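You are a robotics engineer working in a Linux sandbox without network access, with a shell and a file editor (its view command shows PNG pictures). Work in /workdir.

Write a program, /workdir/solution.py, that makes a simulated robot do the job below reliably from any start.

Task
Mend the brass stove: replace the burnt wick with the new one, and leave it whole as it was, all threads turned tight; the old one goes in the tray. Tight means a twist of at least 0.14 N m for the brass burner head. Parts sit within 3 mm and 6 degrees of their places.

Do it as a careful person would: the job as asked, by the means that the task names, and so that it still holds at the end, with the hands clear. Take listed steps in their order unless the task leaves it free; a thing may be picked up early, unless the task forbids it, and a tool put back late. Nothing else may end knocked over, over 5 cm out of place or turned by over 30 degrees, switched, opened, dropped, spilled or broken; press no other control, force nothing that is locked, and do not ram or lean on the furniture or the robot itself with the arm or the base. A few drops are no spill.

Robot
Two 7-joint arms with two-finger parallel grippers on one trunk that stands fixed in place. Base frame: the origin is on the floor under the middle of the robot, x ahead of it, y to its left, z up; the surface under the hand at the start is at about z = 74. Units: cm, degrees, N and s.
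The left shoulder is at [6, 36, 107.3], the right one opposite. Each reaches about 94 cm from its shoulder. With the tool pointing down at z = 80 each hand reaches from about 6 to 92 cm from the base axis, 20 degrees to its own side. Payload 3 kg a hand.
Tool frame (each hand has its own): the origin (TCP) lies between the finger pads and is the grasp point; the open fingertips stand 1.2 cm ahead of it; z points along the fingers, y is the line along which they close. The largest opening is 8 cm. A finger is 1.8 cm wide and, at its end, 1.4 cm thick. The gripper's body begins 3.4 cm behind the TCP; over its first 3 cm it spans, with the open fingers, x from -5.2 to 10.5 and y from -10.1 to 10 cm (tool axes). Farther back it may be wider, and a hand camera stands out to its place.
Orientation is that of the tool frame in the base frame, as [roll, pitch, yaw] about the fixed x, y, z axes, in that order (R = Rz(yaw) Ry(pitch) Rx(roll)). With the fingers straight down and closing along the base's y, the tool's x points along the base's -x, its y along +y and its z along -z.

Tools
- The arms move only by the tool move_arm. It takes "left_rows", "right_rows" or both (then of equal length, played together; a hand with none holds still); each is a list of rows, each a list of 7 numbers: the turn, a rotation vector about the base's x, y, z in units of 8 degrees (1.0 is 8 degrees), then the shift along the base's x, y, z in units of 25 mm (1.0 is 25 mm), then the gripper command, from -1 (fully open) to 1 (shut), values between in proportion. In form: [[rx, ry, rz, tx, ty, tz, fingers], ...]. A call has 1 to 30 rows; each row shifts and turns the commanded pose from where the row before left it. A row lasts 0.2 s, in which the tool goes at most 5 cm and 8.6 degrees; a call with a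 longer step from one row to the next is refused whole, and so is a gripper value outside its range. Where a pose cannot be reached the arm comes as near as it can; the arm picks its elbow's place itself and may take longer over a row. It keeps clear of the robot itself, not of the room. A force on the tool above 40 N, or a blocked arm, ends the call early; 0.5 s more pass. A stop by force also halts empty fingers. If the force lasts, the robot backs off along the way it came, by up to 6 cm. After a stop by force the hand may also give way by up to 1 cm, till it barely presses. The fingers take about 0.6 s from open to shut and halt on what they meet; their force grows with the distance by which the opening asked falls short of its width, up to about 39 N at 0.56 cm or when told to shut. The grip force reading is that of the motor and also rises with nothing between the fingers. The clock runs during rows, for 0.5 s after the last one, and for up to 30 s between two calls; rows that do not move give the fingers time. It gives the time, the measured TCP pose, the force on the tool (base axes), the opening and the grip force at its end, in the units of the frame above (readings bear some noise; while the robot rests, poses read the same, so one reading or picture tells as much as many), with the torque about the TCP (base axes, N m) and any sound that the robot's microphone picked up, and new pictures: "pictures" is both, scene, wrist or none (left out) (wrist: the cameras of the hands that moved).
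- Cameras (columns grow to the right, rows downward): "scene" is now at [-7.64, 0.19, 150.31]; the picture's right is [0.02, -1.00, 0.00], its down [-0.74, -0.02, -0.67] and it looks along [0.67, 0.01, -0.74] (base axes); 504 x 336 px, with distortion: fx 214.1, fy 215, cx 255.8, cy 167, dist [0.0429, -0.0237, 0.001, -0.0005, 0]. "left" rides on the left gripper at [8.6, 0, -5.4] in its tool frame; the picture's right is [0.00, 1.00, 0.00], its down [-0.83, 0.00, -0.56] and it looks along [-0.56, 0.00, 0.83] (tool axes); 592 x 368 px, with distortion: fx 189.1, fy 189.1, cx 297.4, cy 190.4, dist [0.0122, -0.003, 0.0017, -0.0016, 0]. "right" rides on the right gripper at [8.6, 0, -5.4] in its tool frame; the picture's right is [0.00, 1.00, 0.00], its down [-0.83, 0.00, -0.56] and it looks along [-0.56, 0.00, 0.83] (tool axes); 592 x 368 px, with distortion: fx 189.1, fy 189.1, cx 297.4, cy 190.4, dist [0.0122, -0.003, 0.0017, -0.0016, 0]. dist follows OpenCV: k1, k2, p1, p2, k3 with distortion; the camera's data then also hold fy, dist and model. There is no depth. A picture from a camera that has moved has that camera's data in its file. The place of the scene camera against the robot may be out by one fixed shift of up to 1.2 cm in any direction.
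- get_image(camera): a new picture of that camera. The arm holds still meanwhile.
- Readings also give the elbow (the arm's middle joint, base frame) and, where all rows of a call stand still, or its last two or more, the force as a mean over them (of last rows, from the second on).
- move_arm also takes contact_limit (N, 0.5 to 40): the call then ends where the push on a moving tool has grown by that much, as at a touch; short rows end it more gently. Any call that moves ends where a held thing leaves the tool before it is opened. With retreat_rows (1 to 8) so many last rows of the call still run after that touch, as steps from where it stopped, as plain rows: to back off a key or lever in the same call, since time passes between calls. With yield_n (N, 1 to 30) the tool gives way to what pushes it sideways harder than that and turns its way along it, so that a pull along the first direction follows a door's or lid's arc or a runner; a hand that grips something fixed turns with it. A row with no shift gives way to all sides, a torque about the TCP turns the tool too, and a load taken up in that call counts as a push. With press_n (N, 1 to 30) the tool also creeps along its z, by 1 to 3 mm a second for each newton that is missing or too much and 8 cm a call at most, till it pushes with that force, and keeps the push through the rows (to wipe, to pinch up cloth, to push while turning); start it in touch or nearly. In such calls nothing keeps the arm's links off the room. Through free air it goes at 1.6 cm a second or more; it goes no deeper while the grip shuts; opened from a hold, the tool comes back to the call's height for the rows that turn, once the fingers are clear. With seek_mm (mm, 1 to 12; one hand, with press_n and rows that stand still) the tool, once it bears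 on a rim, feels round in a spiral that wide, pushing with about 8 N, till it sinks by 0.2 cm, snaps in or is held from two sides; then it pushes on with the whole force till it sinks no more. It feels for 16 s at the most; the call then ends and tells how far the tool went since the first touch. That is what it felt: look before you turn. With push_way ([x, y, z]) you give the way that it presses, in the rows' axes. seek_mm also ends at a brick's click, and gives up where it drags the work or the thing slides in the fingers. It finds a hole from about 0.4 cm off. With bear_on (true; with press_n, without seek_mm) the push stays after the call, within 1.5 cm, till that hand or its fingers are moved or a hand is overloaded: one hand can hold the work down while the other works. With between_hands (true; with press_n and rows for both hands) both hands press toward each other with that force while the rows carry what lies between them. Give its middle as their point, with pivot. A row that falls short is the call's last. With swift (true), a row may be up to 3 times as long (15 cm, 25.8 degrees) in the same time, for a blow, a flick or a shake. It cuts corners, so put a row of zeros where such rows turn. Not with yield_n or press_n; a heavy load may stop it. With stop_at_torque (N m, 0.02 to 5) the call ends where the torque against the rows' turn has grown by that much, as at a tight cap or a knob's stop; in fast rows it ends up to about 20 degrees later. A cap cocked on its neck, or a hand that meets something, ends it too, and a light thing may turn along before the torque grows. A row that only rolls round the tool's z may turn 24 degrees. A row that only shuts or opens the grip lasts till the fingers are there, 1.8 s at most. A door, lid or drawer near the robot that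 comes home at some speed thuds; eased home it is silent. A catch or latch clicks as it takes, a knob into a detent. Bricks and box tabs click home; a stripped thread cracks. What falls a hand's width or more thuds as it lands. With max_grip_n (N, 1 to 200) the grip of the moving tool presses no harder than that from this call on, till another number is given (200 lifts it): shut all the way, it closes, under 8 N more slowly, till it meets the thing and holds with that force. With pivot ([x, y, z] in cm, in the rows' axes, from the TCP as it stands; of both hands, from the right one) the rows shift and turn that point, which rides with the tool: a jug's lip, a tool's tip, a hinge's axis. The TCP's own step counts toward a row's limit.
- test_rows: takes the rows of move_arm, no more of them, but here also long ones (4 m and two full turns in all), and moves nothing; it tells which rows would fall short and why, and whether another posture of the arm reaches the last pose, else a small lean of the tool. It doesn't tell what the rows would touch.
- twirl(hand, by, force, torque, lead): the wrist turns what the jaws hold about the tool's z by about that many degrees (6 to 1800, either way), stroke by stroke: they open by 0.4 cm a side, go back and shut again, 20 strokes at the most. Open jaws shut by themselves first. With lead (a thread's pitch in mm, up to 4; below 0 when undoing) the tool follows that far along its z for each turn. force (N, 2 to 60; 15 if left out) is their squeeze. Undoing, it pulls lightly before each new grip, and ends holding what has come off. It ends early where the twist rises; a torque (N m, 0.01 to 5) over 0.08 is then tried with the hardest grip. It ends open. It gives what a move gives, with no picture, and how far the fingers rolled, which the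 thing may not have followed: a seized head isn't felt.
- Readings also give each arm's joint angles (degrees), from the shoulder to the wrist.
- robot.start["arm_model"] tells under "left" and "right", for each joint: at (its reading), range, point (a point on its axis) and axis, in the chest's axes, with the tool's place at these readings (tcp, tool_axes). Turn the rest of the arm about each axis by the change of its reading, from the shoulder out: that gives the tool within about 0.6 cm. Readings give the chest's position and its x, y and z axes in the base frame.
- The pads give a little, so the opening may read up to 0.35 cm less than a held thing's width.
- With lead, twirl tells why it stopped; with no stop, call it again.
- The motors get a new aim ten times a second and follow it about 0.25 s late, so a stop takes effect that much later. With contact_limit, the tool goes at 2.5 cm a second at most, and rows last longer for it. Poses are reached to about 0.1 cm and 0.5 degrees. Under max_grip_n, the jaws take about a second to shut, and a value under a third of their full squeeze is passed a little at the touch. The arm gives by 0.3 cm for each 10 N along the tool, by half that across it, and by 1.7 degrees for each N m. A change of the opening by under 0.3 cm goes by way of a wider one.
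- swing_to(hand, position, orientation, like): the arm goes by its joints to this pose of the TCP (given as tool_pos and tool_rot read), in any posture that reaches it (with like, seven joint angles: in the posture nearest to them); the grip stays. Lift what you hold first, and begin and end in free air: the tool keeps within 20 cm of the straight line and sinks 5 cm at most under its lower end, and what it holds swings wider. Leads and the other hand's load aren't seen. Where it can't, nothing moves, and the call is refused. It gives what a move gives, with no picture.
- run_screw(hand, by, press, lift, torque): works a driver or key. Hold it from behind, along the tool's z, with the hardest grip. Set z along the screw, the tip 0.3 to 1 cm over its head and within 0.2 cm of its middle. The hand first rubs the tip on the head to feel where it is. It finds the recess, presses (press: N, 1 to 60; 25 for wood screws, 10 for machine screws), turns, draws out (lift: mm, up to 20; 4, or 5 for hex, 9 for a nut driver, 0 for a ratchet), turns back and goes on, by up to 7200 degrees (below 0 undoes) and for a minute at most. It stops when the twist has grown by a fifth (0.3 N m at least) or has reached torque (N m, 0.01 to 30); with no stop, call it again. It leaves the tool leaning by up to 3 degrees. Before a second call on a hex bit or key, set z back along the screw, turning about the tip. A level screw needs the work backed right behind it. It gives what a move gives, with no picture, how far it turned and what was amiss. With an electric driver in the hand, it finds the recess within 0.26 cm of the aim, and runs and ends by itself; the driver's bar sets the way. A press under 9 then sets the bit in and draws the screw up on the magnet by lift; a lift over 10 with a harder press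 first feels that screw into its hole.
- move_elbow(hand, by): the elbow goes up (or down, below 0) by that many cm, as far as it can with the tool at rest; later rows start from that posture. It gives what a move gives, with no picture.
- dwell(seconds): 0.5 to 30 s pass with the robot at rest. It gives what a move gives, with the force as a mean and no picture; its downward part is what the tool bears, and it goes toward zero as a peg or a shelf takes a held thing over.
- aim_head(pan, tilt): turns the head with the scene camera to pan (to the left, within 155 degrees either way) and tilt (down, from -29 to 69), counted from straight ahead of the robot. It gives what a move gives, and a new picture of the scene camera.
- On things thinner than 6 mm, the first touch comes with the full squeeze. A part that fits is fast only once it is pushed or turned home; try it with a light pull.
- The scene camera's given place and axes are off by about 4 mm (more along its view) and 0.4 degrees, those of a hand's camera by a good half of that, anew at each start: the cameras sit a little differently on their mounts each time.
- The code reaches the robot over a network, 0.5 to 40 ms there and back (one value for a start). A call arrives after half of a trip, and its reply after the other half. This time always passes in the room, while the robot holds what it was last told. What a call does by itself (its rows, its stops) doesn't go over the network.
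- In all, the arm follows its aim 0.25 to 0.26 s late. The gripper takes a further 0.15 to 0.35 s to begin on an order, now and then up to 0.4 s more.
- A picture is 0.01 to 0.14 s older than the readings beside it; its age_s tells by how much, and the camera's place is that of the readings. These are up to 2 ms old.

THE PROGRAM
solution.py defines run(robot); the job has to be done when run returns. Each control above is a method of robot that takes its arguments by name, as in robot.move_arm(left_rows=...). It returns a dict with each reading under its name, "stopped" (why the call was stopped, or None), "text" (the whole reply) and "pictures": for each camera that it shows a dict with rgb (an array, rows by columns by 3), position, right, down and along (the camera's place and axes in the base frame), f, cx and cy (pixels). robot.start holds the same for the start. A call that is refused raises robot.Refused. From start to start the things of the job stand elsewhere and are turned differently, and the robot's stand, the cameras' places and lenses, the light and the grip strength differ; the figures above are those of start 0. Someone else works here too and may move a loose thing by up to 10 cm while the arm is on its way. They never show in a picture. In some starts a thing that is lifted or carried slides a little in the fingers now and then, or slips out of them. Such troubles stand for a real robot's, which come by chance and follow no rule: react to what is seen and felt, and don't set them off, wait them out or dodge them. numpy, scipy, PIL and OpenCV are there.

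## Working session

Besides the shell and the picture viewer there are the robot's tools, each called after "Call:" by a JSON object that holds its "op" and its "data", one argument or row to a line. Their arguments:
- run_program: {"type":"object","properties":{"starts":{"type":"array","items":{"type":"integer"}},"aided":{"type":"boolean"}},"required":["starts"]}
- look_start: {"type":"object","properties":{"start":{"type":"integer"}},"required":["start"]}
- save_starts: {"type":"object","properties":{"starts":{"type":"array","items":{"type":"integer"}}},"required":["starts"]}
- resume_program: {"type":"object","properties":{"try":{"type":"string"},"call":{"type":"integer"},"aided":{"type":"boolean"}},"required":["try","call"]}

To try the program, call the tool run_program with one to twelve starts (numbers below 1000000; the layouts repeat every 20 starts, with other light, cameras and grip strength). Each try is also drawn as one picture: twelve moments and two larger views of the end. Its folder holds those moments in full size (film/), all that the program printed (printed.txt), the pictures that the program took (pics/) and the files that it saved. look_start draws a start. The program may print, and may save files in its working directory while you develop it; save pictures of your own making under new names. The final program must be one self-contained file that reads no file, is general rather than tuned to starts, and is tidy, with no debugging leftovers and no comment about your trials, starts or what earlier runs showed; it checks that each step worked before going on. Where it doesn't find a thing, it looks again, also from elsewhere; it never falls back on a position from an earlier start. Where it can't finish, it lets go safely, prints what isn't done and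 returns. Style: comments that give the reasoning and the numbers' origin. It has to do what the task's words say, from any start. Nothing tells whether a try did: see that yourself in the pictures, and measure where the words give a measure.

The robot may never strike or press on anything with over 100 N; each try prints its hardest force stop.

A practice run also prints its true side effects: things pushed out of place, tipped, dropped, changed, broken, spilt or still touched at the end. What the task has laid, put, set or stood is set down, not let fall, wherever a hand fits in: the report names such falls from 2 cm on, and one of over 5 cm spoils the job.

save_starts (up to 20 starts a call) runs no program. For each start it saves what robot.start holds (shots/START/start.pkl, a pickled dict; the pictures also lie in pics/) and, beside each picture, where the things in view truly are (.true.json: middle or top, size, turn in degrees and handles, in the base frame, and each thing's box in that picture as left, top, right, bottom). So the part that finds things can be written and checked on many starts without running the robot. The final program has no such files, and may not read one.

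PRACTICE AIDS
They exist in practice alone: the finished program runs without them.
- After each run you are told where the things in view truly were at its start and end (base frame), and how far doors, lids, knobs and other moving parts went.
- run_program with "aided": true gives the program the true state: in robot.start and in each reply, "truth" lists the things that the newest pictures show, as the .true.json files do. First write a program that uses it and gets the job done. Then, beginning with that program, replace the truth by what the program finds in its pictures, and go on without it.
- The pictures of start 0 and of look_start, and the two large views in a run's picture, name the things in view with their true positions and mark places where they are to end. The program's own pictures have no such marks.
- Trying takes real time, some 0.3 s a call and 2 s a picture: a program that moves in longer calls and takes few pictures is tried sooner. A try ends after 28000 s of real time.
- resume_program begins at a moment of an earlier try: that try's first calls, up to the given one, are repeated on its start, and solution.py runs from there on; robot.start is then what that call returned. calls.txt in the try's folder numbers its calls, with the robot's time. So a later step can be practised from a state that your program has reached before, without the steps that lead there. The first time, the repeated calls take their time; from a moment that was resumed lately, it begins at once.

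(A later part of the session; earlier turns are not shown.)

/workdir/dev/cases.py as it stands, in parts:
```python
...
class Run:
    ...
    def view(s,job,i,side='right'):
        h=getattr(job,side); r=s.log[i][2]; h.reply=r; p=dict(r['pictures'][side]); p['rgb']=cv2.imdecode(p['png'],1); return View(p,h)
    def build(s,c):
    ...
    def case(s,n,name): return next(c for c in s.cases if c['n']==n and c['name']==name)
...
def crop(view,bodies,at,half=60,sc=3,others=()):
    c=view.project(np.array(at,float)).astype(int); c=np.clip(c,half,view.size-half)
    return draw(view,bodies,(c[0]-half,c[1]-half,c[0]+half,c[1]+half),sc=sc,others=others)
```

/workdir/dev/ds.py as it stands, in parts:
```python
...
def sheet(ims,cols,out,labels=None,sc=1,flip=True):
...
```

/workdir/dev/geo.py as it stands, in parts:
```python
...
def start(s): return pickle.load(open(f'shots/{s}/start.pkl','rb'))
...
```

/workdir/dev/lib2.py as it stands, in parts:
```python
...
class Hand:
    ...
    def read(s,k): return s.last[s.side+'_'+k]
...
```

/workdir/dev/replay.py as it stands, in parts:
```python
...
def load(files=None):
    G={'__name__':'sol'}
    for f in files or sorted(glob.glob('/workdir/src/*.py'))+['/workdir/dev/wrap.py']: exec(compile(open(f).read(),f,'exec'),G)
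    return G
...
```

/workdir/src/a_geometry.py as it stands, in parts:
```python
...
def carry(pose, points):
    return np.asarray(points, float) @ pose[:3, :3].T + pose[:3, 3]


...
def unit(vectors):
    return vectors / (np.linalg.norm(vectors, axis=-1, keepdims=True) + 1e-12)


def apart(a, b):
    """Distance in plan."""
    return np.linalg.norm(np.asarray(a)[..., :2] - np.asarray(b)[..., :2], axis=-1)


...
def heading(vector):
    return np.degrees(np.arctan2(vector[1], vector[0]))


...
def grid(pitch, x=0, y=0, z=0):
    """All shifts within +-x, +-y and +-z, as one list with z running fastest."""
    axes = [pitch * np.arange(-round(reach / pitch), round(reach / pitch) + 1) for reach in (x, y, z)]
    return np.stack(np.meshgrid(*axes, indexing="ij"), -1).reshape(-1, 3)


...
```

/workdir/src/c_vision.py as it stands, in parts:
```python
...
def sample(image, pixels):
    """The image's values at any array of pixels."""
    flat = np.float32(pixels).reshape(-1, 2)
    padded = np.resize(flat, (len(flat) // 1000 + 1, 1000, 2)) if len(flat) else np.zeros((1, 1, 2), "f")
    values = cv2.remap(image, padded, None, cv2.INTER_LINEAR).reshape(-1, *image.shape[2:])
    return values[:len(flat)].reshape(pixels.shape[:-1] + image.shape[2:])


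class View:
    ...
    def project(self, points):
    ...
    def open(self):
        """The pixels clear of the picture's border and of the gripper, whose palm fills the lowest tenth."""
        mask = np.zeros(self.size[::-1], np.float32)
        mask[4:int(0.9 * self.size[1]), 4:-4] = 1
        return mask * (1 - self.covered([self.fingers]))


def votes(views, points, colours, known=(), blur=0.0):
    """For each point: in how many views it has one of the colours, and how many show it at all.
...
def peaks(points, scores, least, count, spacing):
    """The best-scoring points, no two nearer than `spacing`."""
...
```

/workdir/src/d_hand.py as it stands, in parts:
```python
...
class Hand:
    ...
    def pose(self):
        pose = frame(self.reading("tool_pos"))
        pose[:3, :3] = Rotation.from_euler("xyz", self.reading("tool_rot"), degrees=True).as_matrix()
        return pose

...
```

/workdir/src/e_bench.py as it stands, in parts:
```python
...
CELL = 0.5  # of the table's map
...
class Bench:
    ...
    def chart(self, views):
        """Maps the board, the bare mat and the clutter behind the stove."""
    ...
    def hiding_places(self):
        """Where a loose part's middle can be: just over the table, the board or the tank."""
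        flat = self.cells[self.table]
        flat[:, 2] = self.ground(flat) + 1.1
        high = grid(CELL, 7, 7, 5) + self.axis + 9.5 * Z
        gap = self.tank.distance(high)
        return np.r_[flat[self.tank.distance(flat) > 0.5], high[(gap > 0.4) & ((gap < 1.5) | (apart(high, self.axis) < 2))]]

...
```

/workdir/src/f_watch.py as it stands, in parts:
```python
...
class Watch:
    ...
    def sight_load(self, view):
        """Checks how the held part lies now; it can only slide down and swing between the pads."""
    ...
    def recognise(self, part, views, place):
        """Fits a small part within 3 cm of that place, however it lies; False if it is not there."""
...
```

Call:
{"op": "run_program", "data": {
  "starts": [5,6,7,8,9,10,11,12],
  "aided": true
}}

```text
start 5: the program ran to its end; ended at 613 s after 293 calls; force stops 0; side effects: none; picture: runs/017_start5/film.png
truly, at the start (base frame, cm): new wick middle [68.2, -42.3, 74.6], turned -85.0 degrees; drilled outer cap middle [70.5, -17.0, 87.9], turned -90.0 degrees; three legged pot rest middle [70.6, -17.0, 84.6], turned -90.0 degrees; brass burner head middle [70.5, -17.0, 86.2], turned -90.0 degrees; burnt wick middle [70.5, -17.0, 82.6], turned -90.0 degrees; scrap tray top [63.3, 10.4, 74.4], turned -73.0 degrees; brass stove tank middle [69.7, -17.0, 80.1], turned -90.0 degrees; brass stove project board middle [69.5, -19.0, 75.0], turned -90.0 degrees
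truly, at the end (base frame, cm): new wick middle [71.1, -16.8, 82.6], turned -81.0 degrees; drilled outer cap middle [71.2, -16.8, 87.9], turned -90.0 degrees; three legged pot rest middle [71.3, -16.7, 84.6], turned -82.0 degrees; brass burner head middle [71.2, -16.7, 86.2], turned -13.0 degrees; burnt wick middle [63.3, 10.0, 75.0], turned -69.0 degrees; scrap tray top [63.3, 10.4, 74.4], turned -73.0 degrees
The wick is replaced, the stove is whole and tight, and the old wick is in the tray.
time 613.5 calls 293

start 6: the program ran to its end; ended at 830 s after 426 calls; force stops 0; side effects: none; picture: runs/017_start6/film.png
truly, at the start (base frame, cm): new wick middle [51.2, -14.9, 75.8], turned -81.0 degrees; drilled outer cap middle [60.5, -2.0, 87.9], turned -90.0 degrees; three legged pot rest middle [60.6, -2.0, 84.6], turned -90.0 degrees; brass burner head middle [60.5, -2.0, 86.2], turned -90.0 degrees; burnt wick middle [60.5, -2.0, 82.6], turned -90.0 degrees; scrap tray top [58.5, 22.1, 74.4], turned -75.0 degrees; tray middle [58.5, 22.1, 75.3], turned -75.0 degrees; brass stove tank middle [59.7, -2.0, 80.1], turned -90.0 degrees; brass stove project board middle [59.5, -4.0, 75.0], turned -90.0 degrees; red lead middle [78.4, 21.0, 74.3]; grey lead middle [78.4, 35.0, 74.2]; brass stove leaflet middle [89.7, -13.3, 87.3], turned -90.0 degrees
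truly, at the end (base frame, cm): new wick middle [60.9, -1.6, 82.6], turned -95.0 degrees; small inner cap middle [61.0, -1.6, 87.5], turned -90.0 degrees; drilled outer cap middle [60.8, -26.1, 75.9], turned 178.0 degrees; three legged pot rest middle [60.5, -54.0, 81.0], turned -90.0 degrees; brass burner head middle [61.0, -1.6, 86.2], turned -15.0 degrees; burnt wick middle [58.6, 21.8, 75.0], turned -73.0 degrees; scrap tray top [58.5, 22.1, 74.4], turned -75.0 degrees
Trying to put on the outer cap: it slipped out of the fingers
Stopped, as 12 tries to put on the outer cap failed. Not done: the pot rest is not on the stove; the outer cap is not on the stove.
time 829.9 calls 426

start 7: the program ran to its end; ended at 622 s after 294 calls; force stops 0; side effects: none; picture: runs/017_start7/film.png
truly, at the start (base frame, cm): new wick middle [43.6, -23.6, 74.6], turned 24.0 degrees; drilled outer cap middle [50.5, 3.0, 87.9], turned -90.0 degrees; three legged pot rest middle [50.6, 3.0, 84.6], turned -90.0 degrees; brass burner head middle [50.5, 3.0, 86.2], turned -90.0 degrees; burnt wick middle [50.5, 3.0, 82.6], turned -90.0 degrees; scrap tray top [44.5, 27.0, 74.4], turned -91.0 degrees; tray middle [44.5, 27.0, 75.3], turned -91.0 degrees; red lead middle [68.4, 26.0, 74.3]; grey lead middle [68.4, 40.0, 74.2]; brass stove tank middle [49.7, 3.0, 80.1], turned -90.0 degrees; brass stove leaflet middle [82.7, -24.1, 87.3], turned -103.0 degrees; brass stove project board middle [49.5, 1.0, 75.0], turned -90.0 degrees; red plug middle [80.2, 29.0, 74.6], turned -90.0 degrees
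truly, at the end (base frame, cm): new wick middle [51.1, 3.7, 82.6], turned 27.0 degrees; drilled outer cap middle [51.1, 3.7, 87.9], turned -89.0 degrees; three legged pot rest middle [51.1, 3.6, 84.6], turned -84.0 degrees; brass burner head middle [51.0, 3.6, 86.2], turned 32.0 degrees; burnt wick middle [45.0, 26.9, 75.0], turned -88.0 degrees; scrap tray top [44.6, 27.0, 74.4], turned -91.0 degrees; tray middle [44.6, 27.0, 75.3], turned -91.0 degrees
The wick is replaced, the stove is whole and tight, and the old wick is in the tray.
time 622.2 calls 294

start 8: the program ran to its end; ended at 797 s after 461 calls; force stops 0; side effects: none; picture: runs/017_start8/film.png
truly, at the start (base frame, cm): new wick middle [46.3, -27.0, 74.6], turned -125.0 degrees; drilled outer cap middle [60.5, -12.0, 87.9], turned -90.0 degrees; three legged pot rest middle [60.6, -12.0, 84.6], turned -90.0 degrees; brass burner head middle [60.5, -12.0, 86.2], turned -90.0 degrees; burnt wick middle [60.5, -12.0, 82.6], turned -90.0 degrees; scrap tray top [58.4, 16.0, 74.4], turned -120.0 degrees; tray middle [58.4, 16.0, 75.3], turned -120.0 degrees; brass stove tank middle [59.7, -12.0, 80.1], turned -90.0 degrees; red lead middle [78.4, 11.0, 74.3]; brass stove project board middle [59.5, -14.0, 75.0], turned -90.0 degrees; grey lead middle [78.4, 25.0, 74.2]
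truly, at the end (base frame, cm): new wick middle [46.3, -27.0, 74.6], turned -125.0 degrees; small inner cap middle [68.5, -35.9, 75.1], turned -90.0 degrees; drilled outer cap middle [60.4, -36.0, 75.4], turned -90.0 degrees; three legged pot rest middle [60.6, -64.0, 81.0], turned -90.0 degrees; brass burner head middle [66.5, -44.0, 75.8], turned 163.0 degrees; burnt wick middle [58.6, 15.9, 75.0], turned -118.0 degrees; scrap tray top [58.4, 16.0, 74.4], turned -120.0 degrees
Trying to search the new wick: out of reach
Trying to search the new wick: out of reach
Trying to search the new wick: out of reach
Trying to search the new wick: out of reach
Trying to search the new wick: out of reach
Trying to search the new wick: out of reach
Trying to search the new wick: out of reach
Trying to search the new wick: out of reach
Trying to search the new wick: out of reach
Trying to put on the new wick: there is no way to grip it as it lies
Trying to search the new wick: out of reach
Trying to put on the new wick: there is no way to grip it as it lies
Stopped, as 12 tries to search the new wick failed. Not done: the pot rest is not on the stove; the outer cap is not on the stove; the inner cap is not on the stove; the burner head is not on the stove; the new wick is not on the stove; the head is not tight.
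time 797.1 calls 461

start 9: the program ran to its end; ended at 864 s after 2756 calls; force stops 0; side effects: none; picture: runs/017_start9/film.png
truly, at the start (base frame, cm): new wick middle [51.2, -22.6, 74.6], turned -21.0 degrees; drilled outer cap middle [65.5, -2.0, 87.9], turned -90.0 degrees; three legged pot rest middle [65.6, -2.0, 84.6], turned -90.0 degrees; brass burner head middle [65.5, -2.0, 86.2], turned -90.0 degrees; burnt wick middle [65.5, -2.0, 82.6], turned -90.0 degrees; scrap tray top [63.5, 23.3, 74.4], turned -90.0 degrees; tray middle [63.5, 23.3, 75.3], turned -90.0 degrees; brass stove tank middle [64.7, -2.0, 80.1], turned -90.0 degrees; brass stove project board middle [64.5, -4.0, 75.0], turned -90.0 degrees
truly, at the end (base frame, cm): new wick middle [51.2, -22.6, 74.6], turned -21.0 degrees; small inner cap middle [73.6, -25.7, 75.1], turned -90.0 degrees; drilled outer cap middle [65.4, -26.0, 75.4], turned -90.0 degrees; three legged pot rest middle [65.6, -54.1, 81.0], turned -90.0 degrees; brass burner head middle [71.3, -33.9, 75.8], turned 161.0 degrees; burnt wick middle [55.6, -28.0, 74.6], turned -86.0 degrees; scrap tray top [63.5, 23.3, 74.4], turned -90.0 degrees
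Trying to take off the pot rest: out of reach
Trying to discard the burnt wick: out of reach
Trying to discard the burnt wick: out of reach
Trying to discard the burnt wick: out of reach
Trying to discard the burnt wick: out of reach
Trying to discard the burnt wick: the fingers closed to 4.4 cm where 3.8 was expected
Stopped, as 12 tries to discard the burnt wick failed. Not done: the pot rest is not on the stove; the outer cap is not on the stove; the inner cap is not on the stove; the burner head is not on the stove; the new wick is not on the stove; the head is not tight; the burnt wick is not in the tray.
time 863.5 calls 2756

start 10: the program ran to its end; ended at 614 s after 289 calls; force stops 0; side effects: none; picture: runs/017_start10/film.png
truly, at the start (base frame, cm): new wick middle [64.0, -21.7, 75.8], turned 99.0 degrees; drilled outer cap middle [65.5, -7.0, 87.9], turned -90.0 degrees; three legged pot rest middle [65.6, -7.0, 84.6], turned -90.0 degrees; brass burner head middle [65.5, -7.0, 86.2], turned -90.0 degrees; burnt wick middle [65.5, -7.0, 82.6], turned -90.0 degrees; scrap tray top [60.4, 18.7, 74.4], turned -73.0 degrees; tray middle [60.4, 18.7, 75.3], turned -73.0 degrees; brass stove tank middle [64.7, -7.0, 80.1], turned -90.0 degrees; red lead middle [83.4, 16.0, 74.3]; grey lead middle [83.4, 30.0, 74.2]; brass stove project board middle [64.5, -9.0, 75.0], turned -90.0 degrees
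truly, at the end (base frame, cm): new wick middle [66.1, -6.8, 82.6], turned 52.0 degrees; drilled outer cap middle [66.0, -6.7, 87.9], turned -90.0 degrees; three legged pot rest middle [66.1, -6.8, 84.6], turned -89.0 degrees; brass burner head middle [66.1, -6.7, 86.2], turned -18.0 degrees; burnt wick middle [60.2, 18.4, 75.0], turned -71.0 degrees; scrap tray top [60.4, 18.7, 74.4], turned -73.0 degrees
The wick is replaced, the stove is whole and tight, and the old wick is in the tray.
time 613.6 calls 289

start 11: the program ran to its end; ended at 631 s after 296 calls; force stops 0; side effects: none; picture: runs/017_start11/film.png
truly, at the start (base frame, cm): new wick middle [58.2, -25.8, 75.8], turned 82.0 degrees; drilled outer cap middle [55.5, -12.0, 87.9], turned -90.0 degrees; three legged pot rest middle [55.6, -12.0, 84.6], turned -90.0 degrees; brass burner head middle [55.5, -12.0, 86.2], turned -90.0 degrees; burnt wick middle [55.5, -12.0, 82.6], turned -90.0 degrees; scrap tray top [54.2, 15.6, 74.4], turned -82.0 degrees; tray middle [54.2, 15.6, 75.3], turned -82.0 degrees; brass stove tank middle [54.7, -12.0, 80.1], turned -90.0 degrees; grey lead middle [73.4, 25.0, 74.2]; red lead middle [73.4, 11.0, 74.3]; brass stove project board middle [54.5, -14.0, 75.0], turned -90.0 degrees
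truly, at the end (base frame, cm): new wick middle [56.2, -11.6, 82.6], turned 23.0 degrees; drilled outer cap middle [56.2, -11.6, 87.9], turned -90.0 degrees; three legged pot rest middle [56.3, -11.5, 84.6], turned -83.0 degrees; brass burner head middle [56.2, -11.5, 86.2], turned -14.0 degrees; burnt wick middle [54.4, 15.5, 75.0], turned -77.0 degrees; scrap tray top [54.3, 15.6, 74.4], turned -82.0 degrees
Trying to put on the outer cap: it does not sit in its place
The wick is replaced, the stove is whole and tight, and the old wick is in the tray.
time 631.3 calls 296

start 12: the program ran to its end; ended at 1057 s after 442 calls; force stops 0; side effects: none; picture: runs/017_start12/film.png
truly, at the start (base frame, cm): new wick middle [46.3, -27.5, 74.6], turned -71.0 degrees; drilled outer cap middle [60.5, -12.0, 87.9], turned -90.0 degrees; three legged pot rest middle [60.6, -12.0, 84.6], turned -90.0 degrees; brass burner head middle [60.5, -12.0, 86.2], turned -90.0 degrees; burnt wick middle [60.5, -12.0, 82.6], turned -90.0 degrees; scrap tray top [58.1, 15.2, 74.4], turned -104.0 degrees; tray middle [58.1, 15.2, 75.3], turned -104.0 degrees; brass stove tank middle [59.7, -12.0, 80.1], turned -90.0 degrees; brass stove project board middle [59.5, -14.0, 75.0], turned -90.0 degrees
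truly, at the end (base frame, cm): new wick middle [46.3, -27.5, 74.6], turned -71.0 degrees; small inner cap middle [60.4, -44.0, 75.1], turned -90.0 degrees; drilled outer cap middle [60.6, -35.9, 75.4], turned -90.0 degrees; three legged pot rest middle [60.7, -63.9, 81.0], turned -90.0 degrees; brass burner head middle [70.4, -35.9, 75.8], turned 162.0 degrees; burnt wick middle [58.3, 15.0, 75.0], turned -98.0 degrees; scrap tray top [58.1, 15.2, 74.4], turned -104.0 degrees
Trying to put on the new wick: there is no way to grip it as it lies
Trying to put on the new wick: there is no way to grip it as it lies
Trying to put on the new wick: there is no way to grip it as it lies
Trying to put on the new wick: there is no way to grip it as it lies
Trying to put on the new wick: there is no way to grip it as it lies
Trying to put on the new wick: there is no way to grip it as it lies
Trying to put on the new wick: there is no way to grip it as it lies
Trying to put on the new wick: there is no way to grip it as it lies
Trying to put on the new wick: there is no way to grip it as it lies
Trying to put on the new wick: there is no way to grip it as it lies
Trying to put on the new wick: there is no way to grip it as it lies
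Trying to put on the new wick: there is no way to grip it as it lies
Stopped, as 12 tries to search the new wick failed. Not done: the pot rest is not on the stove; the outer cap is not on the stove; the inner cap is not on the stove; the burner head is not on the stove; the new wick is not on the stove; the head is not tight.
time 1057.4 calls 442
```

```bash
cd /workdir && python - <<'E'
import pickle,re,collections
for s in (8,9,12,6):
    L=pickle.load(open(f'/workdir/runs/017_start{s}/log.pkl','rb')); c=collections.Counter(); shown=0
    print('== start',s)
    for i,(n,k,r) in enumerate(L):
        if isinstance(r,str): print(i,'refused',r[:100]); continue
        if n=='move_arm' and 'out of reach' in r['text']:
            side='left' if 'left_rows' in k else 'right'
            if shown<7: print(i,side,r[side+'_tool_pos'],r[side+'_tool_rot'],r[side+'_joint angles'],r[side+'_elbow'],[l for l in r['text'].split('\n') if 'out of reach' in l][0][50:250])
            shown+=1
        if n=='test_rows' and 'every row is in reach' not in r['text']:
            key=re.sub(r'[\d.]+ (cm|degrees)','',r['text'])[:330]
            if not c[key]: first=i
            c[key]+=1
    for k,v in c.most_common(4): print('  ',v,k)
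r=L[0][2]['arm_model']['right']; print(r)
E
```

```text
== start 8
45 right [80.31, -16.28, 104.76] [-179.8, -14.8, -90.2] [15.4, 62.7, 13.9, 23.8, -26.4, 99.1, -70.5] [36.03, -25.91, 114.75] arm can: row 7 (row 7: the arm is stretched; short by 0.6 cm and 4.0 degrees)
65 right [82.26, -14.62, 104.34] [-179.8, -15.5, -68.4] [19.7, 61.0, -0.2, 28.2, -15.3, 90.0, -92.2] [35.77, -25.46, 115.56] arm can: row 10 (row 10: the arm is stretched; short by 0.6 cm and 4.0 degrees)
85 right [81.03, -15.97, 104.55] [180.0, -14.5, -82.7] [21.5, 59.6, -8.7, 30.0, -6.8, 93.1, -80.6] [35.5, -25.33, 116.13] arm can: row 8 (row 8: the arm is stretched; short by 0.7 cm and 4.0 degrees)
105 right [80.58, -15.95, 104.87] [-179.8, -15.2, -86.3] [24.7, 62.5, -21.2, 25.5, 3.7, 96.4, -79.3] [35.63, -25.47, 115.17] arm can: row 8 (row 8: the arm is stretched; short by 1.2 cm and 7.0 degrees)
125 right [81.92, -14.97, 104.52] [-179.9, -15.0, -71.9] [25.1, 62.5, -20.7, 26.7, 3.3, 91.5, -92.7] [35.61, -25.04, 115.0] arm can: row 10 (row 10: the arm is stretched; short by 1.0 cm and 7.0 degrees)
145 right [79.94, -16.48, 104.96] [180.0, -14.8, -93.6] [26.5, 61.9, -27.9, 27.4, 10.2, 97.7, -73.8] [35.75, -25.61, 115.66] arm can: row 7 (row 7: the arm is stretched; short by 1.1 cm and 7.0 degrees)
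165 right [81.5, -15.2, 104.5] [180.0, -15.2, -75.6] [28.5, 64.6, -35.4, 25.6, 16.4, 93.6, -91.5] [35.88, -25.15, 114.93] arm can: row 9 (row 9: the arm is stretched; short by 0.7 cm and 4.0 degrees)
   20 right hand would fall short: row 1, 2 (row 1: the arm is stretched; short by  and ; no clear posture reaches the last pose from here)
   17 right hand would fall short: row 4 (row 4: the arm is stretched; short by  and ; no clear posture reaches the last pose from here)
   11 right hand would fall short: row 4 (row 4: the arm is stretched; short by  and ; no clear posture reaches the last pose from here; it does with the tool turned by [7.0, -29.0, -5.0] degrees about the base axes)
   10 right hand would fall short: row 1, 2 (row 1: the arm is stretched; short by  and ; no clear posture reaches the last pose from here; it does with the tool turned by [-19.0, -22.0, 8.0] degrees about the base axes)
== start 9
56 right [84.81, -18.4, 104.48] [-180.0, -14.8, -53.6] [10.4, 63.3, 21.1, 26.1, -32.9, 87.8, -106.9] [36.55, -27.24, 114.45] arm can: row 2 (row 2: the arm is stretched; short by 0.5 cm and 3.0 degrees)
193 left [51.37, 23.02, 102.56] [180.0, -29.5, -21.8] [118.0, 72.1, -108.1, 149.3, 91.2, 67.5, 118.9] [-0.83, 6.62, 119.51] rm can: row 15 (row 15: joint 7 at its end (1 is at the shoulder); short by 0.7 cm and 2.0 degrees)
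358 left [51.45, 23.53, 102.6] [-179.9, -29.7, -21.4] [118.5, 69.5, -108.3, 149.5, 90.2, 65.0, 118.6] [-0.75, 7.14, 120.77] rm can: row 15 (row 15: joint 7 at its end (1 is at the shoulder); short by 0.4 cm and 1.0 degrees)
522 left [51.54, 22.31, 102.39] [-179.7, -29.0, -22.9] [119.6, 67.4, -107.7, 148.6, 88.9, 63.3, 118.7] [-0.92, 7.48, 121.92] rm can: row 15 (row 15: joint 7 at its end (1 is at the shoulder); short by 0.9 cm and 3.0 degrees)
686 left [51.33, 23.08, 102.56] [179.6, -29.4, -21.5] [117.6, 72.9, -108.2, 149.4, 91.6, 68.7, 118.9] [-0.73, 6.11, 119.09] rm can: row 15 (row 15: joint 7 at its end (1 is at the shoulder); short by 0.5 cm and 2.0 degrees)
   785 left hand would fall short: row 2, 3 (row 2: the arm would meet the other arm; short by  and ; no clear posture reaches the last pose from here)
   541 left hand would fall short: row 3 (row 3: the arm would meet the other arm; short by  and ; no clear posture reaches the last pose from here)
   178 left hand would fall short: row 3, 4 (row 3: the arm would meet the other arm; short by  and ; no clear posture reaches the last pose from here)
   63 left hand would fall short: row 3 (row 3: the arm would meet the other arm; short by  and ; no clear posture reaches the last pose from here; it does with the tool turned by [-21.0, 21.0, 0.0] degrees about the base axes)
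== start 12
== start 6
{'at': [7.66, -6.75, 5.34, 121.54, 0.69, 65.19, 12.67], 'range': [[-164.0, 164.0], [-99.0, 99.0], [-164.0, 164.0], [6.0, 174.0], [-164.0, 164.0], [-33.0, 179.0], [-209.0, 119.0]], 'point': [[6.0, -36.0, 0.0], [6.0, -36.0, 0.0], [2.32, -36.5, 31.38], [10.3, -34.65, 32.35], [47.66, -26.15, 23.72], [47.66, -26.15, 23.72], [56.25, -24.22, 13.02]], 'axis': [[0.0, 0.0, 1.0], [-0.1333, 0.9911, 0.0], [-0.1165, -0.0157, 0.9931], [-0.2242, 0.9745, -0.0109], [0.8856, 0.1991, -0.4197], [-0.2193, 0.9757, 0.0001], [-0.0001, 0.0, -1.0]], 'slides': [False, False, False, False, False, False, False], 'tcp': [56.25, -24.22, 3.02], 'tool_axes': [[-1.0, 0.0, 0.0001], [0.0, 1.0, 0.0], [-0.0001, 0.0, -1.0]]}
```

```bash
cd /workdir && tail -32 runs/017_start6/trace.txt | cut -c1-200; echo; grep -n -A14 "outer cap True" runs/017_start11/trace.txt | cut -c1-200 | head -12; grep -h "insert" runs/017*/trace.txt | cut -c1-110
```

```text
#353 t728 sight outer cap [ 60.63 -25.97  75.83] ERR [0.03 0.03 0.03] tilt 90.0/90 [1.6] 0.1s
#353 t728 put_on ======== outer cap [1.35, 1.35, 1.6] 0.9s
#355 t730 sight outer cap [ 60.63 -26.    75.83] ERR [0.03 0.   0.03] tilt 90.0/90 [1.61] 0.1s
#358 t735 grip outer cap at [ 60.53 -25.89  75.85  89.6   -0.    -0.1 ] F[-0.7  0.   0.3] T[ 0.01  0.02 -0.03] op 3.59 [1.61] 0.2s
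#361 t738 sight_load outer cap in hand [-0.4   0.    0.02] [ 0.  90.1  0. ] ERR [ 0.02  0.04 -0.05] tilt 90.0/90 [1.4, 1.38] 0.6s
#365 t744 sight outer cap [ 60.47 -25.98  75.83] ERR [-0.03  0.02 -0.07] tilt 90.0/90 [1.69] 0.1s
#365 t744 put_on ======== outer cap [1.4, 1.38, 1.69] 1.1s
#367 t747 sight outer cap [ 60.44 -25.98  75.83] ERR [-0.06  0.02 -0.07] tilt 90.0/90 [1.61] 0.1s
#370 t751 grip outer cap at [ 60.43 -25.99  75.95  90.    -0.     0.2 ] F[-0.7 -0.4 -0.7] T[0.03 0.03 0.  ] op 3.64 [1.61] 0.2s
#373 t754 sight_load outer cap in hand [-0.51  0.    0.12] [ 0.  89.8  0. ] ERR [ 0.02  0.09 -0.  ] tilt 90.0/90 [1.44, 1.49] 0.5s
#377 t761 sight outer cap [ 60.91 -25.95  75.83] ERR [ 0.01  0.05 -0.07] tilt 90.0/90 [1.65] 0.1s
#377 t761 put_on ======== outer cap [1.44, 1.49, 1.65] 1.0s
#379 t763 sight outer cap [ 60.88 -25.94  75.83] ERR [-0.02  0.06 -0.07] tilt 90.0/90 [1.68] 0.1s
#382 t768 grip outer cap at [ 60.8  -25.95  75.81  89.3    0.1    0.1 ] F[-0.2 -0.2  0.1] T[-0.02 -0.02  0.01] op 3.61 [1.68] 0.2s
#385 t770 sight_load outer cap in hand [-0.51  0.   -0.02] [ 0.  89.9  0. ] ERR [-0.03  0.03 -0.06] tilt 90.0/90 [1.41, 1.44] 0.5s
#389 t777 sight outer cap [ 59.82 -26.12  75.83] ERR [ 0.02  0.08 -0.07] tilt 90.0/90 [1.62] 0.1s
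#389 t777 put_on ======== outer cap [1.41, 1.44, 1.62] 0.9s
#391 t778 sight outer cap [ 59.83 -26.11  75.83] ERR [ 0.03  0.09 -0.07] tilt 90.0/90 [1.62] 0.1s
#394 t783 grip outer cap at [ 59.91 -26.06  75.76  87.8    0.1    0.1 ] F[ 0.4 -0.1  0. ] T[0.01 0.   0.01] op 3.59 [1.62] 0.2s
#397 t786 sight_load outer cap in hand [-0.45  0.   -0.07] [ 0.  89.9  0. ] ERR [-0.04 -0.03  0.01] tilt 90.0/90 [1.38, 1.36] 0.4s
#401 t793 sight outer cap [ 60.8  -25.95  75.83] ERR [ 0.    0.05 -0.07] tilt 90.0/90 [1.63] 0.1s
#401 t793 put_on ======== outer cap [1.38, 1.36, 1.63] 0.9s
#403 t795 sight outer cap [ 60.79 -25.95  75.83] ERR [-0.01  0.05 -0.07] tilt 90.0/90 [1.65] 0.1s
#406 t800 grip outer cap at [ 60.67 -25.89  75.86  87.6    0.2   -0.2 ] F[-0.8  1.2  0.3] T[-0.03  0.   -0.01] op 3.64 [1.65] 0.2s
#409 t802 sight_load outer cap in hand [-0.45  0.    0.03] [ 0.  90.2 -0. ] ERR [ 0.02  0.01 -0.02] tilt 90.0/90 [1.38, 1.4] 0.5s
#413 t809 sight outer cap [ 60.89 -25.96  75.83] ERR [-0.01  0.04 -0.07] tilt 90.0/90 [1.57] 0.1s
#413 t809 put_on ======== outer cap [1.38, 1.4, 1.57] 1.0s
#415 t810 sight outer cap [ 60.91 -25.99  75.83] ERR [ 0.01  0.01 -0.07] tilt 90.0/90 [1.63] 0.1s
#418 t815 grip outer cap at [ 60.97 -26.08  75.74  87.1    0.2   -0.2 ] F[ 0.3 -0.3  0.3] T[-0.04 -0.01 -0.02] op 3.59 [1.63] 0.1s
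#421 t818 sight_load outer cap in hand [-0.59 -0.   -0.09] [-0.  90.2 -0. ] ERR [ 0.03  0.13 -0.01] tilt 90.0/90 [1.33, 1.4] 0.6s
#425 t824 sight outer cap [ 60.76 -26.05  75.83] ERR [-0.04  0.05 -0.07] tilt 90.0/90 [1.62] 0.1s
#425 t824 put_on ======== outer cap [1.33, 1.4, 1.62] 1.1s

127:#264 t558 insert outer cap True miss [ 0.01 -0.02  0.01 -0.11 -0.1   0.  ] F[1.1 0.  0.2] [] 0.0s
128-#268 t564 sight_stove [ 56.24 -11.54  75.19] yaw 6.8 ERR [-0.08 -0.04] -0.2 [1.27] 1.2s
129-#268 t564 sight outer cap [ 56.26 -11.51  87.76] ERR [ 0.06  0.09 -0.14] tilt 6.1/0 [1.9] 0.5s
130-#268 t564 put_on ['outer cap'] RAISED Mishap it does not sit in its place [1.26, 1.27, 1.9]
131-#274 t577 recognise outer cap near [ 56.24 -11.54  87.84] True (array([ 56.15, -11.58,  87.83]), 1, 'ERR [-0.05  0.02 -0.07] tilt 1.2/0') [1.98, 0.0] 4.9s
132-#274 t577 search ======== outer cap [1.98, 0.0] 5.2s
133-#276 t590 sight pot rest [ 57.57 -64.05  80.98] ERR [-0.03  0.05 -0.02] tilt 0.0/0 [1.51] 0.3s
134-#279 t594 grip pot rest at [ 59.51 -63.96  87.25  -0.1   -0.2   -0.1 ] F[-0.6 -0.9 -0.1] T[ 0.04 -0.03 -0.02] op 0.49 [1.51] 0.5s
135-#282 t601 sight_load pot rest in hand [-0.2   0.01 -0.15] [-0.05  0.11  0.07] ERR [ 0.    0.01 -0.03] tilt 0.4/0 [1.54, 1.54] 1.8s
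136-#282 t601 sight_stove [ 56.26 -11.55  75.19] yaw 6.7 ERR [-0.07 -0.05] -0.3 [1.29] 0.5s
137-#287 t609 insert pot rest True miss [ 0.04  0.05  0.04  0.27 -0.05 -0.19] F[-0.1 -1.2 -2.6] [] 0.0s
138-#291 t615 sight_stove [ 56.27 -11.53  75.19] yaw 7.0 ERR [-0.06 -0.04] 0.0 [1.25] 1.3s
#162 t359 insert new wick True miss [ 0.08 -0.08 -0.03 -0.04  0.1   0.4 ] F[-0.3 -0.4  0.2] [] 0.0s
#179 t389 insert burner head True miss [-0.05  0.03  0.39  0.3  -0.1  -0.2 ] F[-0.8 -0.6  0.2] [] 0.0s
#246 t528 insert inner cap True miss [ 0.01 -0.05 -0.02  0.01 -0.1   0.  ] F[0.  0.8 0.9] [] 0.0s
#263 t557 insert outer cap True miss [-0.03  0.07  0.02  0.18 -0.1   0.  ] F[ 0.1 -0.6  0.5] [] 0.0s
#280 t591 insert pot rest True miss [-0.12 -0.02  0.06  0.12  0.12 -0.25] F[-0.5 -0.1 -2.3] [] 0.0s
#161 t359 insert new wick True miss [-0.03  0.04 -0.03 -0.16  0.    0.1 ] F[-0.2 -0.2  0.8] [] 0.0s
#178 t388 insert burner head True miss [ 0.06 -0.03  0.39  0.22 -0.    0.1 ] F[-0.5  0.2  0.6] [] 0.0s
#247 t529 insert inner cap True miss [-0.09  0.05  0.04  0.25 -0.1  -0.  ] F[-0.1  0.1  0.3] [] 0.0s
#264 t558 insert outer cap True miss [ 0.01 -0.02  0.01 -0.11 -0.1   0.  ] F[1.1 0.  0.2] [] 0.0s
#287 t609 insert pot rest True miss [ 0.04  0.05  0.04  0.27 -0.05 -0.19] F[-0.1 -1.2 -2.6] [] 0.0s
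#163 t360 insert new wick True miss [ 0.01 -0.   -0.04 -0.02  0.   -0.  ] F[-0.4  0.8  0.3] [] 0.0s
#180 t390 insert burner head True miss [ 0.03  0.    0.39  0.15  0.1  -0.1 ] F[ 0.  -0.8 -3.5] [] 0.0s
#250 t529 insert inner cap True miss [ 0.    0.04 -0.    0.29  0.2  -0.  ] F[-0.2 -0.6  0.2] [] 0.0s
#267 t558 insert outer cap True miss [ 0.02 -0.03  0.02 -0.09  0.2  -0.  ] F[0.1 0.5 0.2] [] 0.0s
#284 t592 insert pot rest True miss [ 0.02  0.02  0.01 -0.03 -0.09 -0.18] F[ 0.   0.3 -1.3] [] 0.0s
#162 t358 insert new wick True miss [-0.05  0.01 -0.05  0.01  0.2  -0.3 ] F[-0.2  1.   0.4] [] 0.0s
#179 t387 insert burner head True miss [-0.03 -0.09  0.4   0.26 -0.1  -0.  ] F[ 0.4 -0.1 -1. ] [] 0.0s
#247 t526 insert inner cap True miss [ 0.06  0.07  0.16 -0.13 -0.1  -0.4 ] F[0.4 0.8 0.5] [] 0.0s
#163 t360 insert new wick True miss [ 0.09  0.09  0.01  0.23  0.3  -0.3 ] F[ 0.9 -0.4  0. ] [] 0.0s
#181 t393 insert burner head True miss [-0.02 -0.14  0.42  0.09 -0.1  -0.1 ] F[-0.4 -0.3 -0.2] [] 0.0s
#251 t535 insert inner cap True miss [-0.07  0.12 -0.    0.08  0.    0.1 ] F[0.2 0.1 0.9] [] 0.1s
#268 t566 insert outer cap True miss [0.06 0.09 0.01 0.24 0.   0.  ] F[ 0.8 -0.1 -0.3] [] 0.0s
#285 t600 insert pot rest True miss [-0.12  0.01  0.03  0.   -0.16 -0.16] F[-0.3  0.  -1.5] [] 0.0s
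```

```bash
cd /workdir && for s in 8 9 12; do echo == $s; grep -E "survey|recognise|search" runs/017_start$s/trace.txt | head -7 | cut -c1-210; done; grep -E "slipped|recognise|sight_load outer" runs/017_start6/trace.txt | cut -c1-200 | head; cat > /tmp/u6.py <<'E'
exec(open('/workdir/dev/cases.py').read())
ims=[]
for run in ('017_start8','017_start9','017_start12'):
    R=Run(run); c=[c for c in R.cases if c['name']=='recognise'][0]; job,a=R.build(c); b=job.bench
    ii=[i for i,(n,k,r) in enumerate(R.log) if i and not isinstance(r,str) and r['pictures'].get('right')]
    V=[R.view(job,i) for i in ii[8:12]]; job.first_views=V; bp=b.board.pose; b.chart(V)
    print(run,'board',b.board.pose[:3,3],heading(b.board.pose[:3,0]),[t for t in R.start['truth'] if 'board' in t['name']][0]['centre'])
    places=b.hiding_places(); hits,seen=votes(V,places,b.fresh.colours,[],blur=1.1); sc=hits/(seen+0.5)
    for p in peaks(places,sc,0.1,6,3): print('   ',p,sc[np.argmin(np.linalg.norm(places-p,axis=1))].round(2))
    m=np.dstack([b.table*120,np.minimum(b.room,6)*30,0*b.room]).astype('f')
    for p in b.clutter: 
        i,j=np.int32((p[:2]-b.cells[0,0,:2])/CELL); m[i,j]=(255,255,255)
    for body in (b.board,b.tray,b.tank):
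        for p in body.cloud: i,j=np.int32((p[:2]-b.cells[0,0,:2])/CELL); m[i,j]=(255,255,0)
    for p in places[sc>0.1]: i,j=np.int32((p[:2]-b.cells[0,0,:2])/CELL); m[i,j]=(0,0,255)
    ims+=[cv2.resize(m[::-1,::-1],(592,368),interpolation=cv2.INTER_NEAREST),V[1].rgb]
sheet(ims,2,'out')
E
OMP_NUM_THREADS=1 python /tmp/u6.py
```

```text
== 8
#25 t70 survey tray [58.51 15.81 75.31] -30 board [ 59.52 -14.01  75.21] -0 clutter 2828 [] 1.0s
#31 t83 recognise new wick near [ 45.   -27.01  75.11] False  [0.4] 3.1s
#45 t97 search ['new wick'] RAISED Mishap out of reach [0.4]
#51 t110 recognise new wick near [ 45.   -27.01  75.11] False  [0.5] 3.7s
#65 t126 search ['new wick'] RAISED Mishap out of reach [0.5]
#71 t140 recognise new wick near [ 45.   -27.01  75.11] False  [0.49] 3.7s
#85 t155 search ['new wick'] RAISED Mishap out of reach [0.49]
== 9
#28 t69 survey tray [63.59 23.16 75.3 ] 0 board [64.51 -3.99 75.2 ] 0 clutter 2436 [] 1.1s
#34 t81 recognise new wick near [ 50.  -22.   75.1] False  [0.37] 3.6s
#54 t97 recognise new wick near [ 95.  -16.5  75.1] True (array([ 96.7 , -14.44,  76.11]), 84, 'ERR [45.5   8.16  1.51] tilt 83.9/0') [0.97, 0.86] 3.1s
#54 t97 search ======== new wick [0.37, 0.97, 0.86] 7.4s
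#872 t650 recognise burnt wick near [65.58 -1.75 82.6 ] True (array([65.64, -1.75, 82.7 ]), 11, 'ERR [0.04 0.05 0.1 ] tilt 11.3/0') [1.72, 0.0] 4.1s
#872 t650 search ======== burnt wick [1.72, 0.0] 4.5s
== 12
#25 t69 survey tray [58.39 15.02 75.32] -14 board [ 59.51 -13.95  75.22] 0 clutter 2590 [] 1.1s
#31 t82 recognise new wick near [ 44.99 -27.48  75.12] False  [0.39] 3.6s
#37 t100 recognise new wick near [ 47.99 -27.48  75.12] True (array([ 46.06, -27.31,  74.08]), 51, 'ERR [-0.24  0.19 -0.52] tilt 50.9/0') [1.28, 0.4] 3.4s
#37 t100 search ======== new wick [0.39, 1.28, 0.4] 8.1s
#161 t367 recognise new wick near [ 46.06 -27.31  75.19] False  [0.39] 2.1s
#175 t398 recognise new wick near [ 44.99 -27.48  75.12] False  [0.39] 3.5s
#181 t413 recognise new wick near [ 47.99 -27.48  75.12] True (array([ 46.05, -27.26,  74.03]), 53, 'ERR [-0.25  0.24 -0.57] tilt 53.1/0') [1.27, 0.39] 3.8s
#31 t81 recognise new wick near [ 51.   -15.01  76.27] True (array([ 51.23, -14.92,  75.77]), 0, 'ERR [ 0.03 -0.02 -0.03] tilt 0.0/0') [2.07, 2.08] 3.5s
#52 t127 sight_load outer cap in hand [ 0.02 -0.    0.02] [-0.   0.2  0. ] ERR [0.05 0.   0.01] tilt 0.2/0 [1.9, 1.89] 0.5s
#259 t546 put_on ['outer cap'] RAISED Mishap it slipped out of the fingers [1.61]
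#265 t556 recognise outer cap near [ 60.65 -17.94  76.58] False  [] 0.1s
#279 t584 recognise outer cap near [ 61.   -25.51  75.07] True (array([ 60.83, -25.71,  75.49]), 179, 'ERR [ 0.03 -0.01  0.09] tilt 179.5/0') [1.99, 1.45] 4.2s
#287 t606 sight_load outer cap in hand [ 0.43 -0.    0.82] [   0.   -154.65   -0.  ] ERR [0.04 0.04 0.03] tilt 106.7/74 [1.86, 2.13] 0.4s
#297 t624 recognise outer cap near [ 60.38 -27.96  75.38] True (array([ 59.99, -27.9 ,  75.83]), 90, 'ERR [-0.01 -0.   -0.07] tilt 90.0/90') [1.59, 1.58] 4.7s
#305 t643 sight_load outer cap in hand [ 0.45  0.   -0.17] [  0.  -63.9  -0. ] ERR [ 0.07 -0.02  0.  ] tilt 15.7/164 [1.83, 1.92] 0.5s
#315 t662 recognise outer cap near [ 60.46 -28.03  75.38] True (array([ 60.46, -27.88,  75.49]), 179, 'ERR [-0.04  0.02  0.09] tilt 179.2/180') [1.83, 1.5] 3.9s
#325 t691 sight_load outer cap in hand [-0.54  0.02  0.58] [  0.   113.46  -0.  ] ERR [-0.04 -1.73  0.26] tilt 87.6/107 [0.67, 1.15] 0.5s
017_start8 board [ 59.52 -14.01  75.21] -0.08443422862138897 [59.5, -14.0, 75.0]
    [ 45.   -27.01  75.11] 0.77
    [ 85.5  -14.51  75.11] 0.48
    [ 48.   -27.01  75.11] 0.46
    [ 84.   -54.01  75.11] 0.44
    [ 92.5  -12.01  75.11] 0.37
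    [ 84.   -45.01  75.11] 0.37
017_start9 board [64.51 -3.99 75.2 ] 0.011716566890376296 [64.5, -4.0, 75.0]
    [ 50.  -22.   75.1] 0.71
    [ 95.  -16.5  75.1] 0.43
    [ 89.5 -39.   75.1] 0.41
    [ 90.5 -34.5  75.1] 0.4
    [ 53.  -22.5  75.1] 0.39
    [ 94.  -20.5  75.1] 0.38
017_start12 board [ 59.51 -13.95  75.22] 0.03059066388127709 [59.5, -14.0, 75.0]
    [ 44.99 -27.48  75.12] 0.79
    [ 47.99 -27.48  75.12] 0.49
    [ 88.99 -28.48  75.12] 0.42
    [ 89.99 -17.48  75.12] 0.42
    [ 87.99 -43.48  75.12] 0.38
    [ 88.49 -35.98  75.12] 0.37
```

View /workdir/view/out.png

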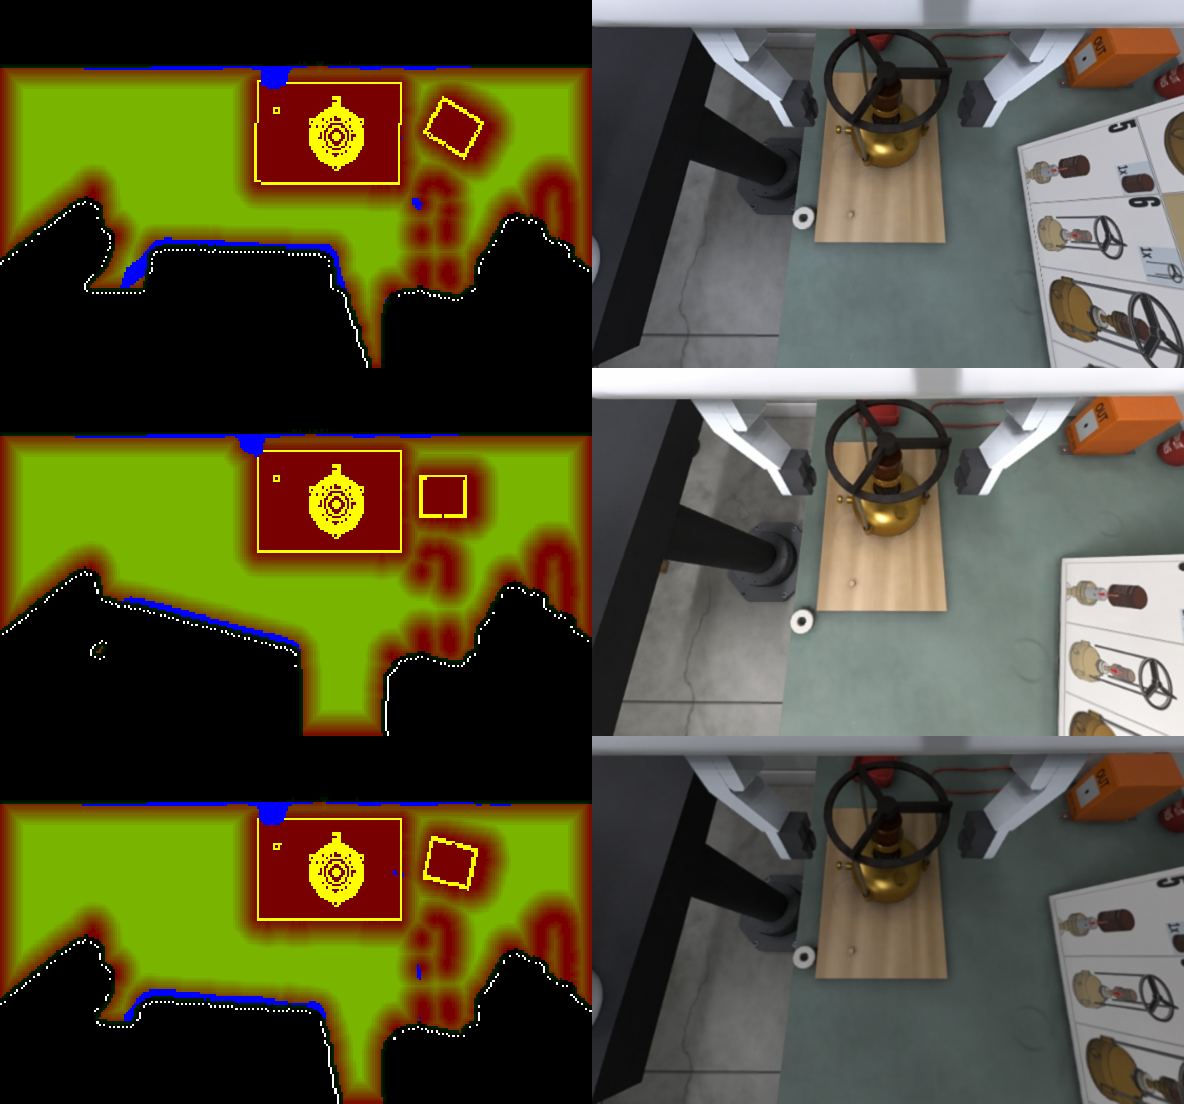

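```bash
cd /workdir && sed -n '/#259/,/#341/p' runs/017_start6/trace.txt | cut -c1-190; cat > /tmp/u7.py <<'E'
exec(open('/workdir/dev/cases.py').read())
ims=[]; R=Run('017_start6')
for n in (279,297,315):
    c=R.case(n,'recognise'); job,a=R.build(c); p=a[0]; job.recognise(*a)
    print(n,p.pose[:3,2])
    spots=grid(0.1,2,2); spots=spots[apart(spots,(0,0))<0.34*p.width]
    for v in a[1]:
        ims.append(crop(v,[p],p.middle,40,3.6))
        for sign,hh in ((-1,11.2),(1,14.09)):
            end=carry(p.pose,spots+hh*Z); f=sign*p.pose[:3,2]@unit(v.eye-end.mean(0))
            if f>0: print('   ',sign,'facing %.2f spread %.3f mean %.2f'%(f,sample(v.tint,v.project(end))[:,2].std(),sample(v.tint,v.project(end))[:,2].mean()-v.hand.mat_tint[2]),sample(v.open,v.project(end)).min())
for n in (287,305,325):
    c=R.case(n,'sight_load'); job,a=R.build(c); p=job.hand.load; job.sight_load(*a); ims.append(crop(a[0],[p],p.middle,80,1.8))
sheet(ims,3,'out')
E
OMP_NUM_THREADS=1 python /tmp/u7.py
```

```text
#259 t546 put_on ['outer cap'] RAISED Mishap it slipped out of the fingers [1.61]
#265 t556 recognise outer cap near [ 60.65 -17.94  76.58] False  [] 0.1s
#279 t584 recognise outer cap near [ 61.   -25.51  75.07] True (array([ 60.83, -25.71,  75.49]), 179, 'ERR [ 0.03 -0.01  0.09] tilt 179.5/0') [1.99, 1.45] 4.2s
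#279 t584 search ======== outer cap [1.99, 1.45] 5.6s
#281 t595 sight outer cap [ 60.79 -25.71  75.49] ERR [-0.01 -0.01  0.09] tilt 179.5/0 [1.19] 0.1s
#284 t599 grip outer cap at [ 60.78 -25.62  75.91  30.05  -0.19 -25.9 ] F[ 0.1  0.6 -0.5] T[ 0.02  0.01 -0.04] op 3.65 [1.19] 0.2s
#287 t606 sight_load outer cap in hand [ 0.43 -0.    0.82] [   0.   -154.65   -0.  ] ERR [0.04 0.04 0.03] tilt 106.7/74 [1.86, 2.13] 0.4s
#291 t612 put_on ======== outer cap [1.19, 1.86, 2.13] 1.3s
#297 t624 recognise outer cap near [ 60.38 -27.96  75.38] True (array([ 59.99, -27.9 ,  75.83]), 90, 'ERR [-0.01 -0.   -0.07] tilt 90.0/90') [1.59, 1.58] 4.7s
#297 t624 search ======== outer cap [1.59, 1.58] 5.1s
#299 t633 sight outer cap [ 59.94 -27.84  75.83] ERR [-0.06  0.06 -0.07] tilt 90.0/90 [1.82] 0.1s
#302 t638 grip outer cap at [ 60.04 -27.87  75.87  90.25   0.19 -26.1 ] F[ 0.6  0.5 -0.4] T[ 0.01  0.   -0.01] op 3.66 [1.82] 0.2s
#305 t643 sight_load outer cap in hand [ 0.45  0.   -0.17] [  0.  -63.9  -0. ] ERR [ 0.07 -0.02  0.  ] tilt 15.7/164 [1.83, 1.92] 0.5s
#309 t649 put_on ======== outer cap [1.82, 1.83, 1.92] 1.0s
#315 t662 recognise outer cap near [ 60.46 -28.03  75.38] True (array([ 60.46, -27.88,  75.49]), 179, 'ERR [-0.04  0.02  0.09] tilt 179.2/180') [1.83, 1.5] 3.9s
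#315 t662 search ======== outer cap [1.83, 1.5] 4.2s
#318 t676 sight outer cap [ 60.43 -27.88  75.49] ERR [-0.07  0.02  0.09] tilt 179.2/180 [1.37] 0.2s
#321 t680 grip outer cap at [ 60.45 -27.89  75.76 -45.34   0.08  47.8 ] F[-0.4  0.3  0.1] T[-0.03  0.   -0.04] op 3.68 [1.37] 0.4s
#325 t691 sight_load outer cap in hand [-0.54  0.02  0.58] [  0.   113.46  -0.  ] ERR [-0.04 -1.73  0.26] tilt 87.6/107 [0.67, 1.15] 0.5s
#329 t696 sight outer cap [ 60.21 -25.34  75.83] ERR [ 0.01  0.16 -0.07] tilt 90.0/90 [1.51] 0.2s
#329 t696 put_on ======== outer cap [0.67, 1.15, 1.51] 1.8s
#331 t698 sight outer cap [ 60.22 -25.39  75.83] ERR [ 0.02  0.11 -0.07] tilt 90.0/90 [1.65] 0.1s
#334 t703 grip outer cap at [ 60.19 -25.39  75.74  89.7    0.4    0.2 ] F[-0.3  0.8  0. ] T[0.01 0.   0.02] op 3.60 [1.65] 0.2s
#337 t706 sight_load outer cap in hand [-0.51  0.   -0.09] [-0.  89.8  0. ] ERR [0.01 0.05 0.02] tilt 90.0/90 [1.36, 1.41] 0.5s
#341 t712 sight outer cap [ 60.49 -26.08  75.83] ERR [-0.01  0.02  0.03] tilt 90.0/90 [1.56] 0.1s
279 [ 0.01  0.   -1.  ]
    -1 facing 0.94 spread 0.106 mean -1.11 1.0
    -1 facing 0.96 spread 0.113 mean -1.04 1.0
    -1 facing 0.95 spread 0.104 mean -1.09 1.0
297 [ 0.01 -1.   -0.  ]
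    -1 facing 0.07 spread 0.039 mean -1.10 1.0
    1 facing 0.18 spread 0.233 mean -1.44 1.0
    1 facing 0.19 spread 0.354 mean -1.41 1.0
315 [ 0.01 -0.   -1.  ]
    -1 facing 0.94 spread 0.588 mean -1.89 1.0
    -1 facing 0.93 spread 0.341 mean -1.89 1.0
    -1 facing 0.93 spread 0.627 mean -2.01 1.0
```

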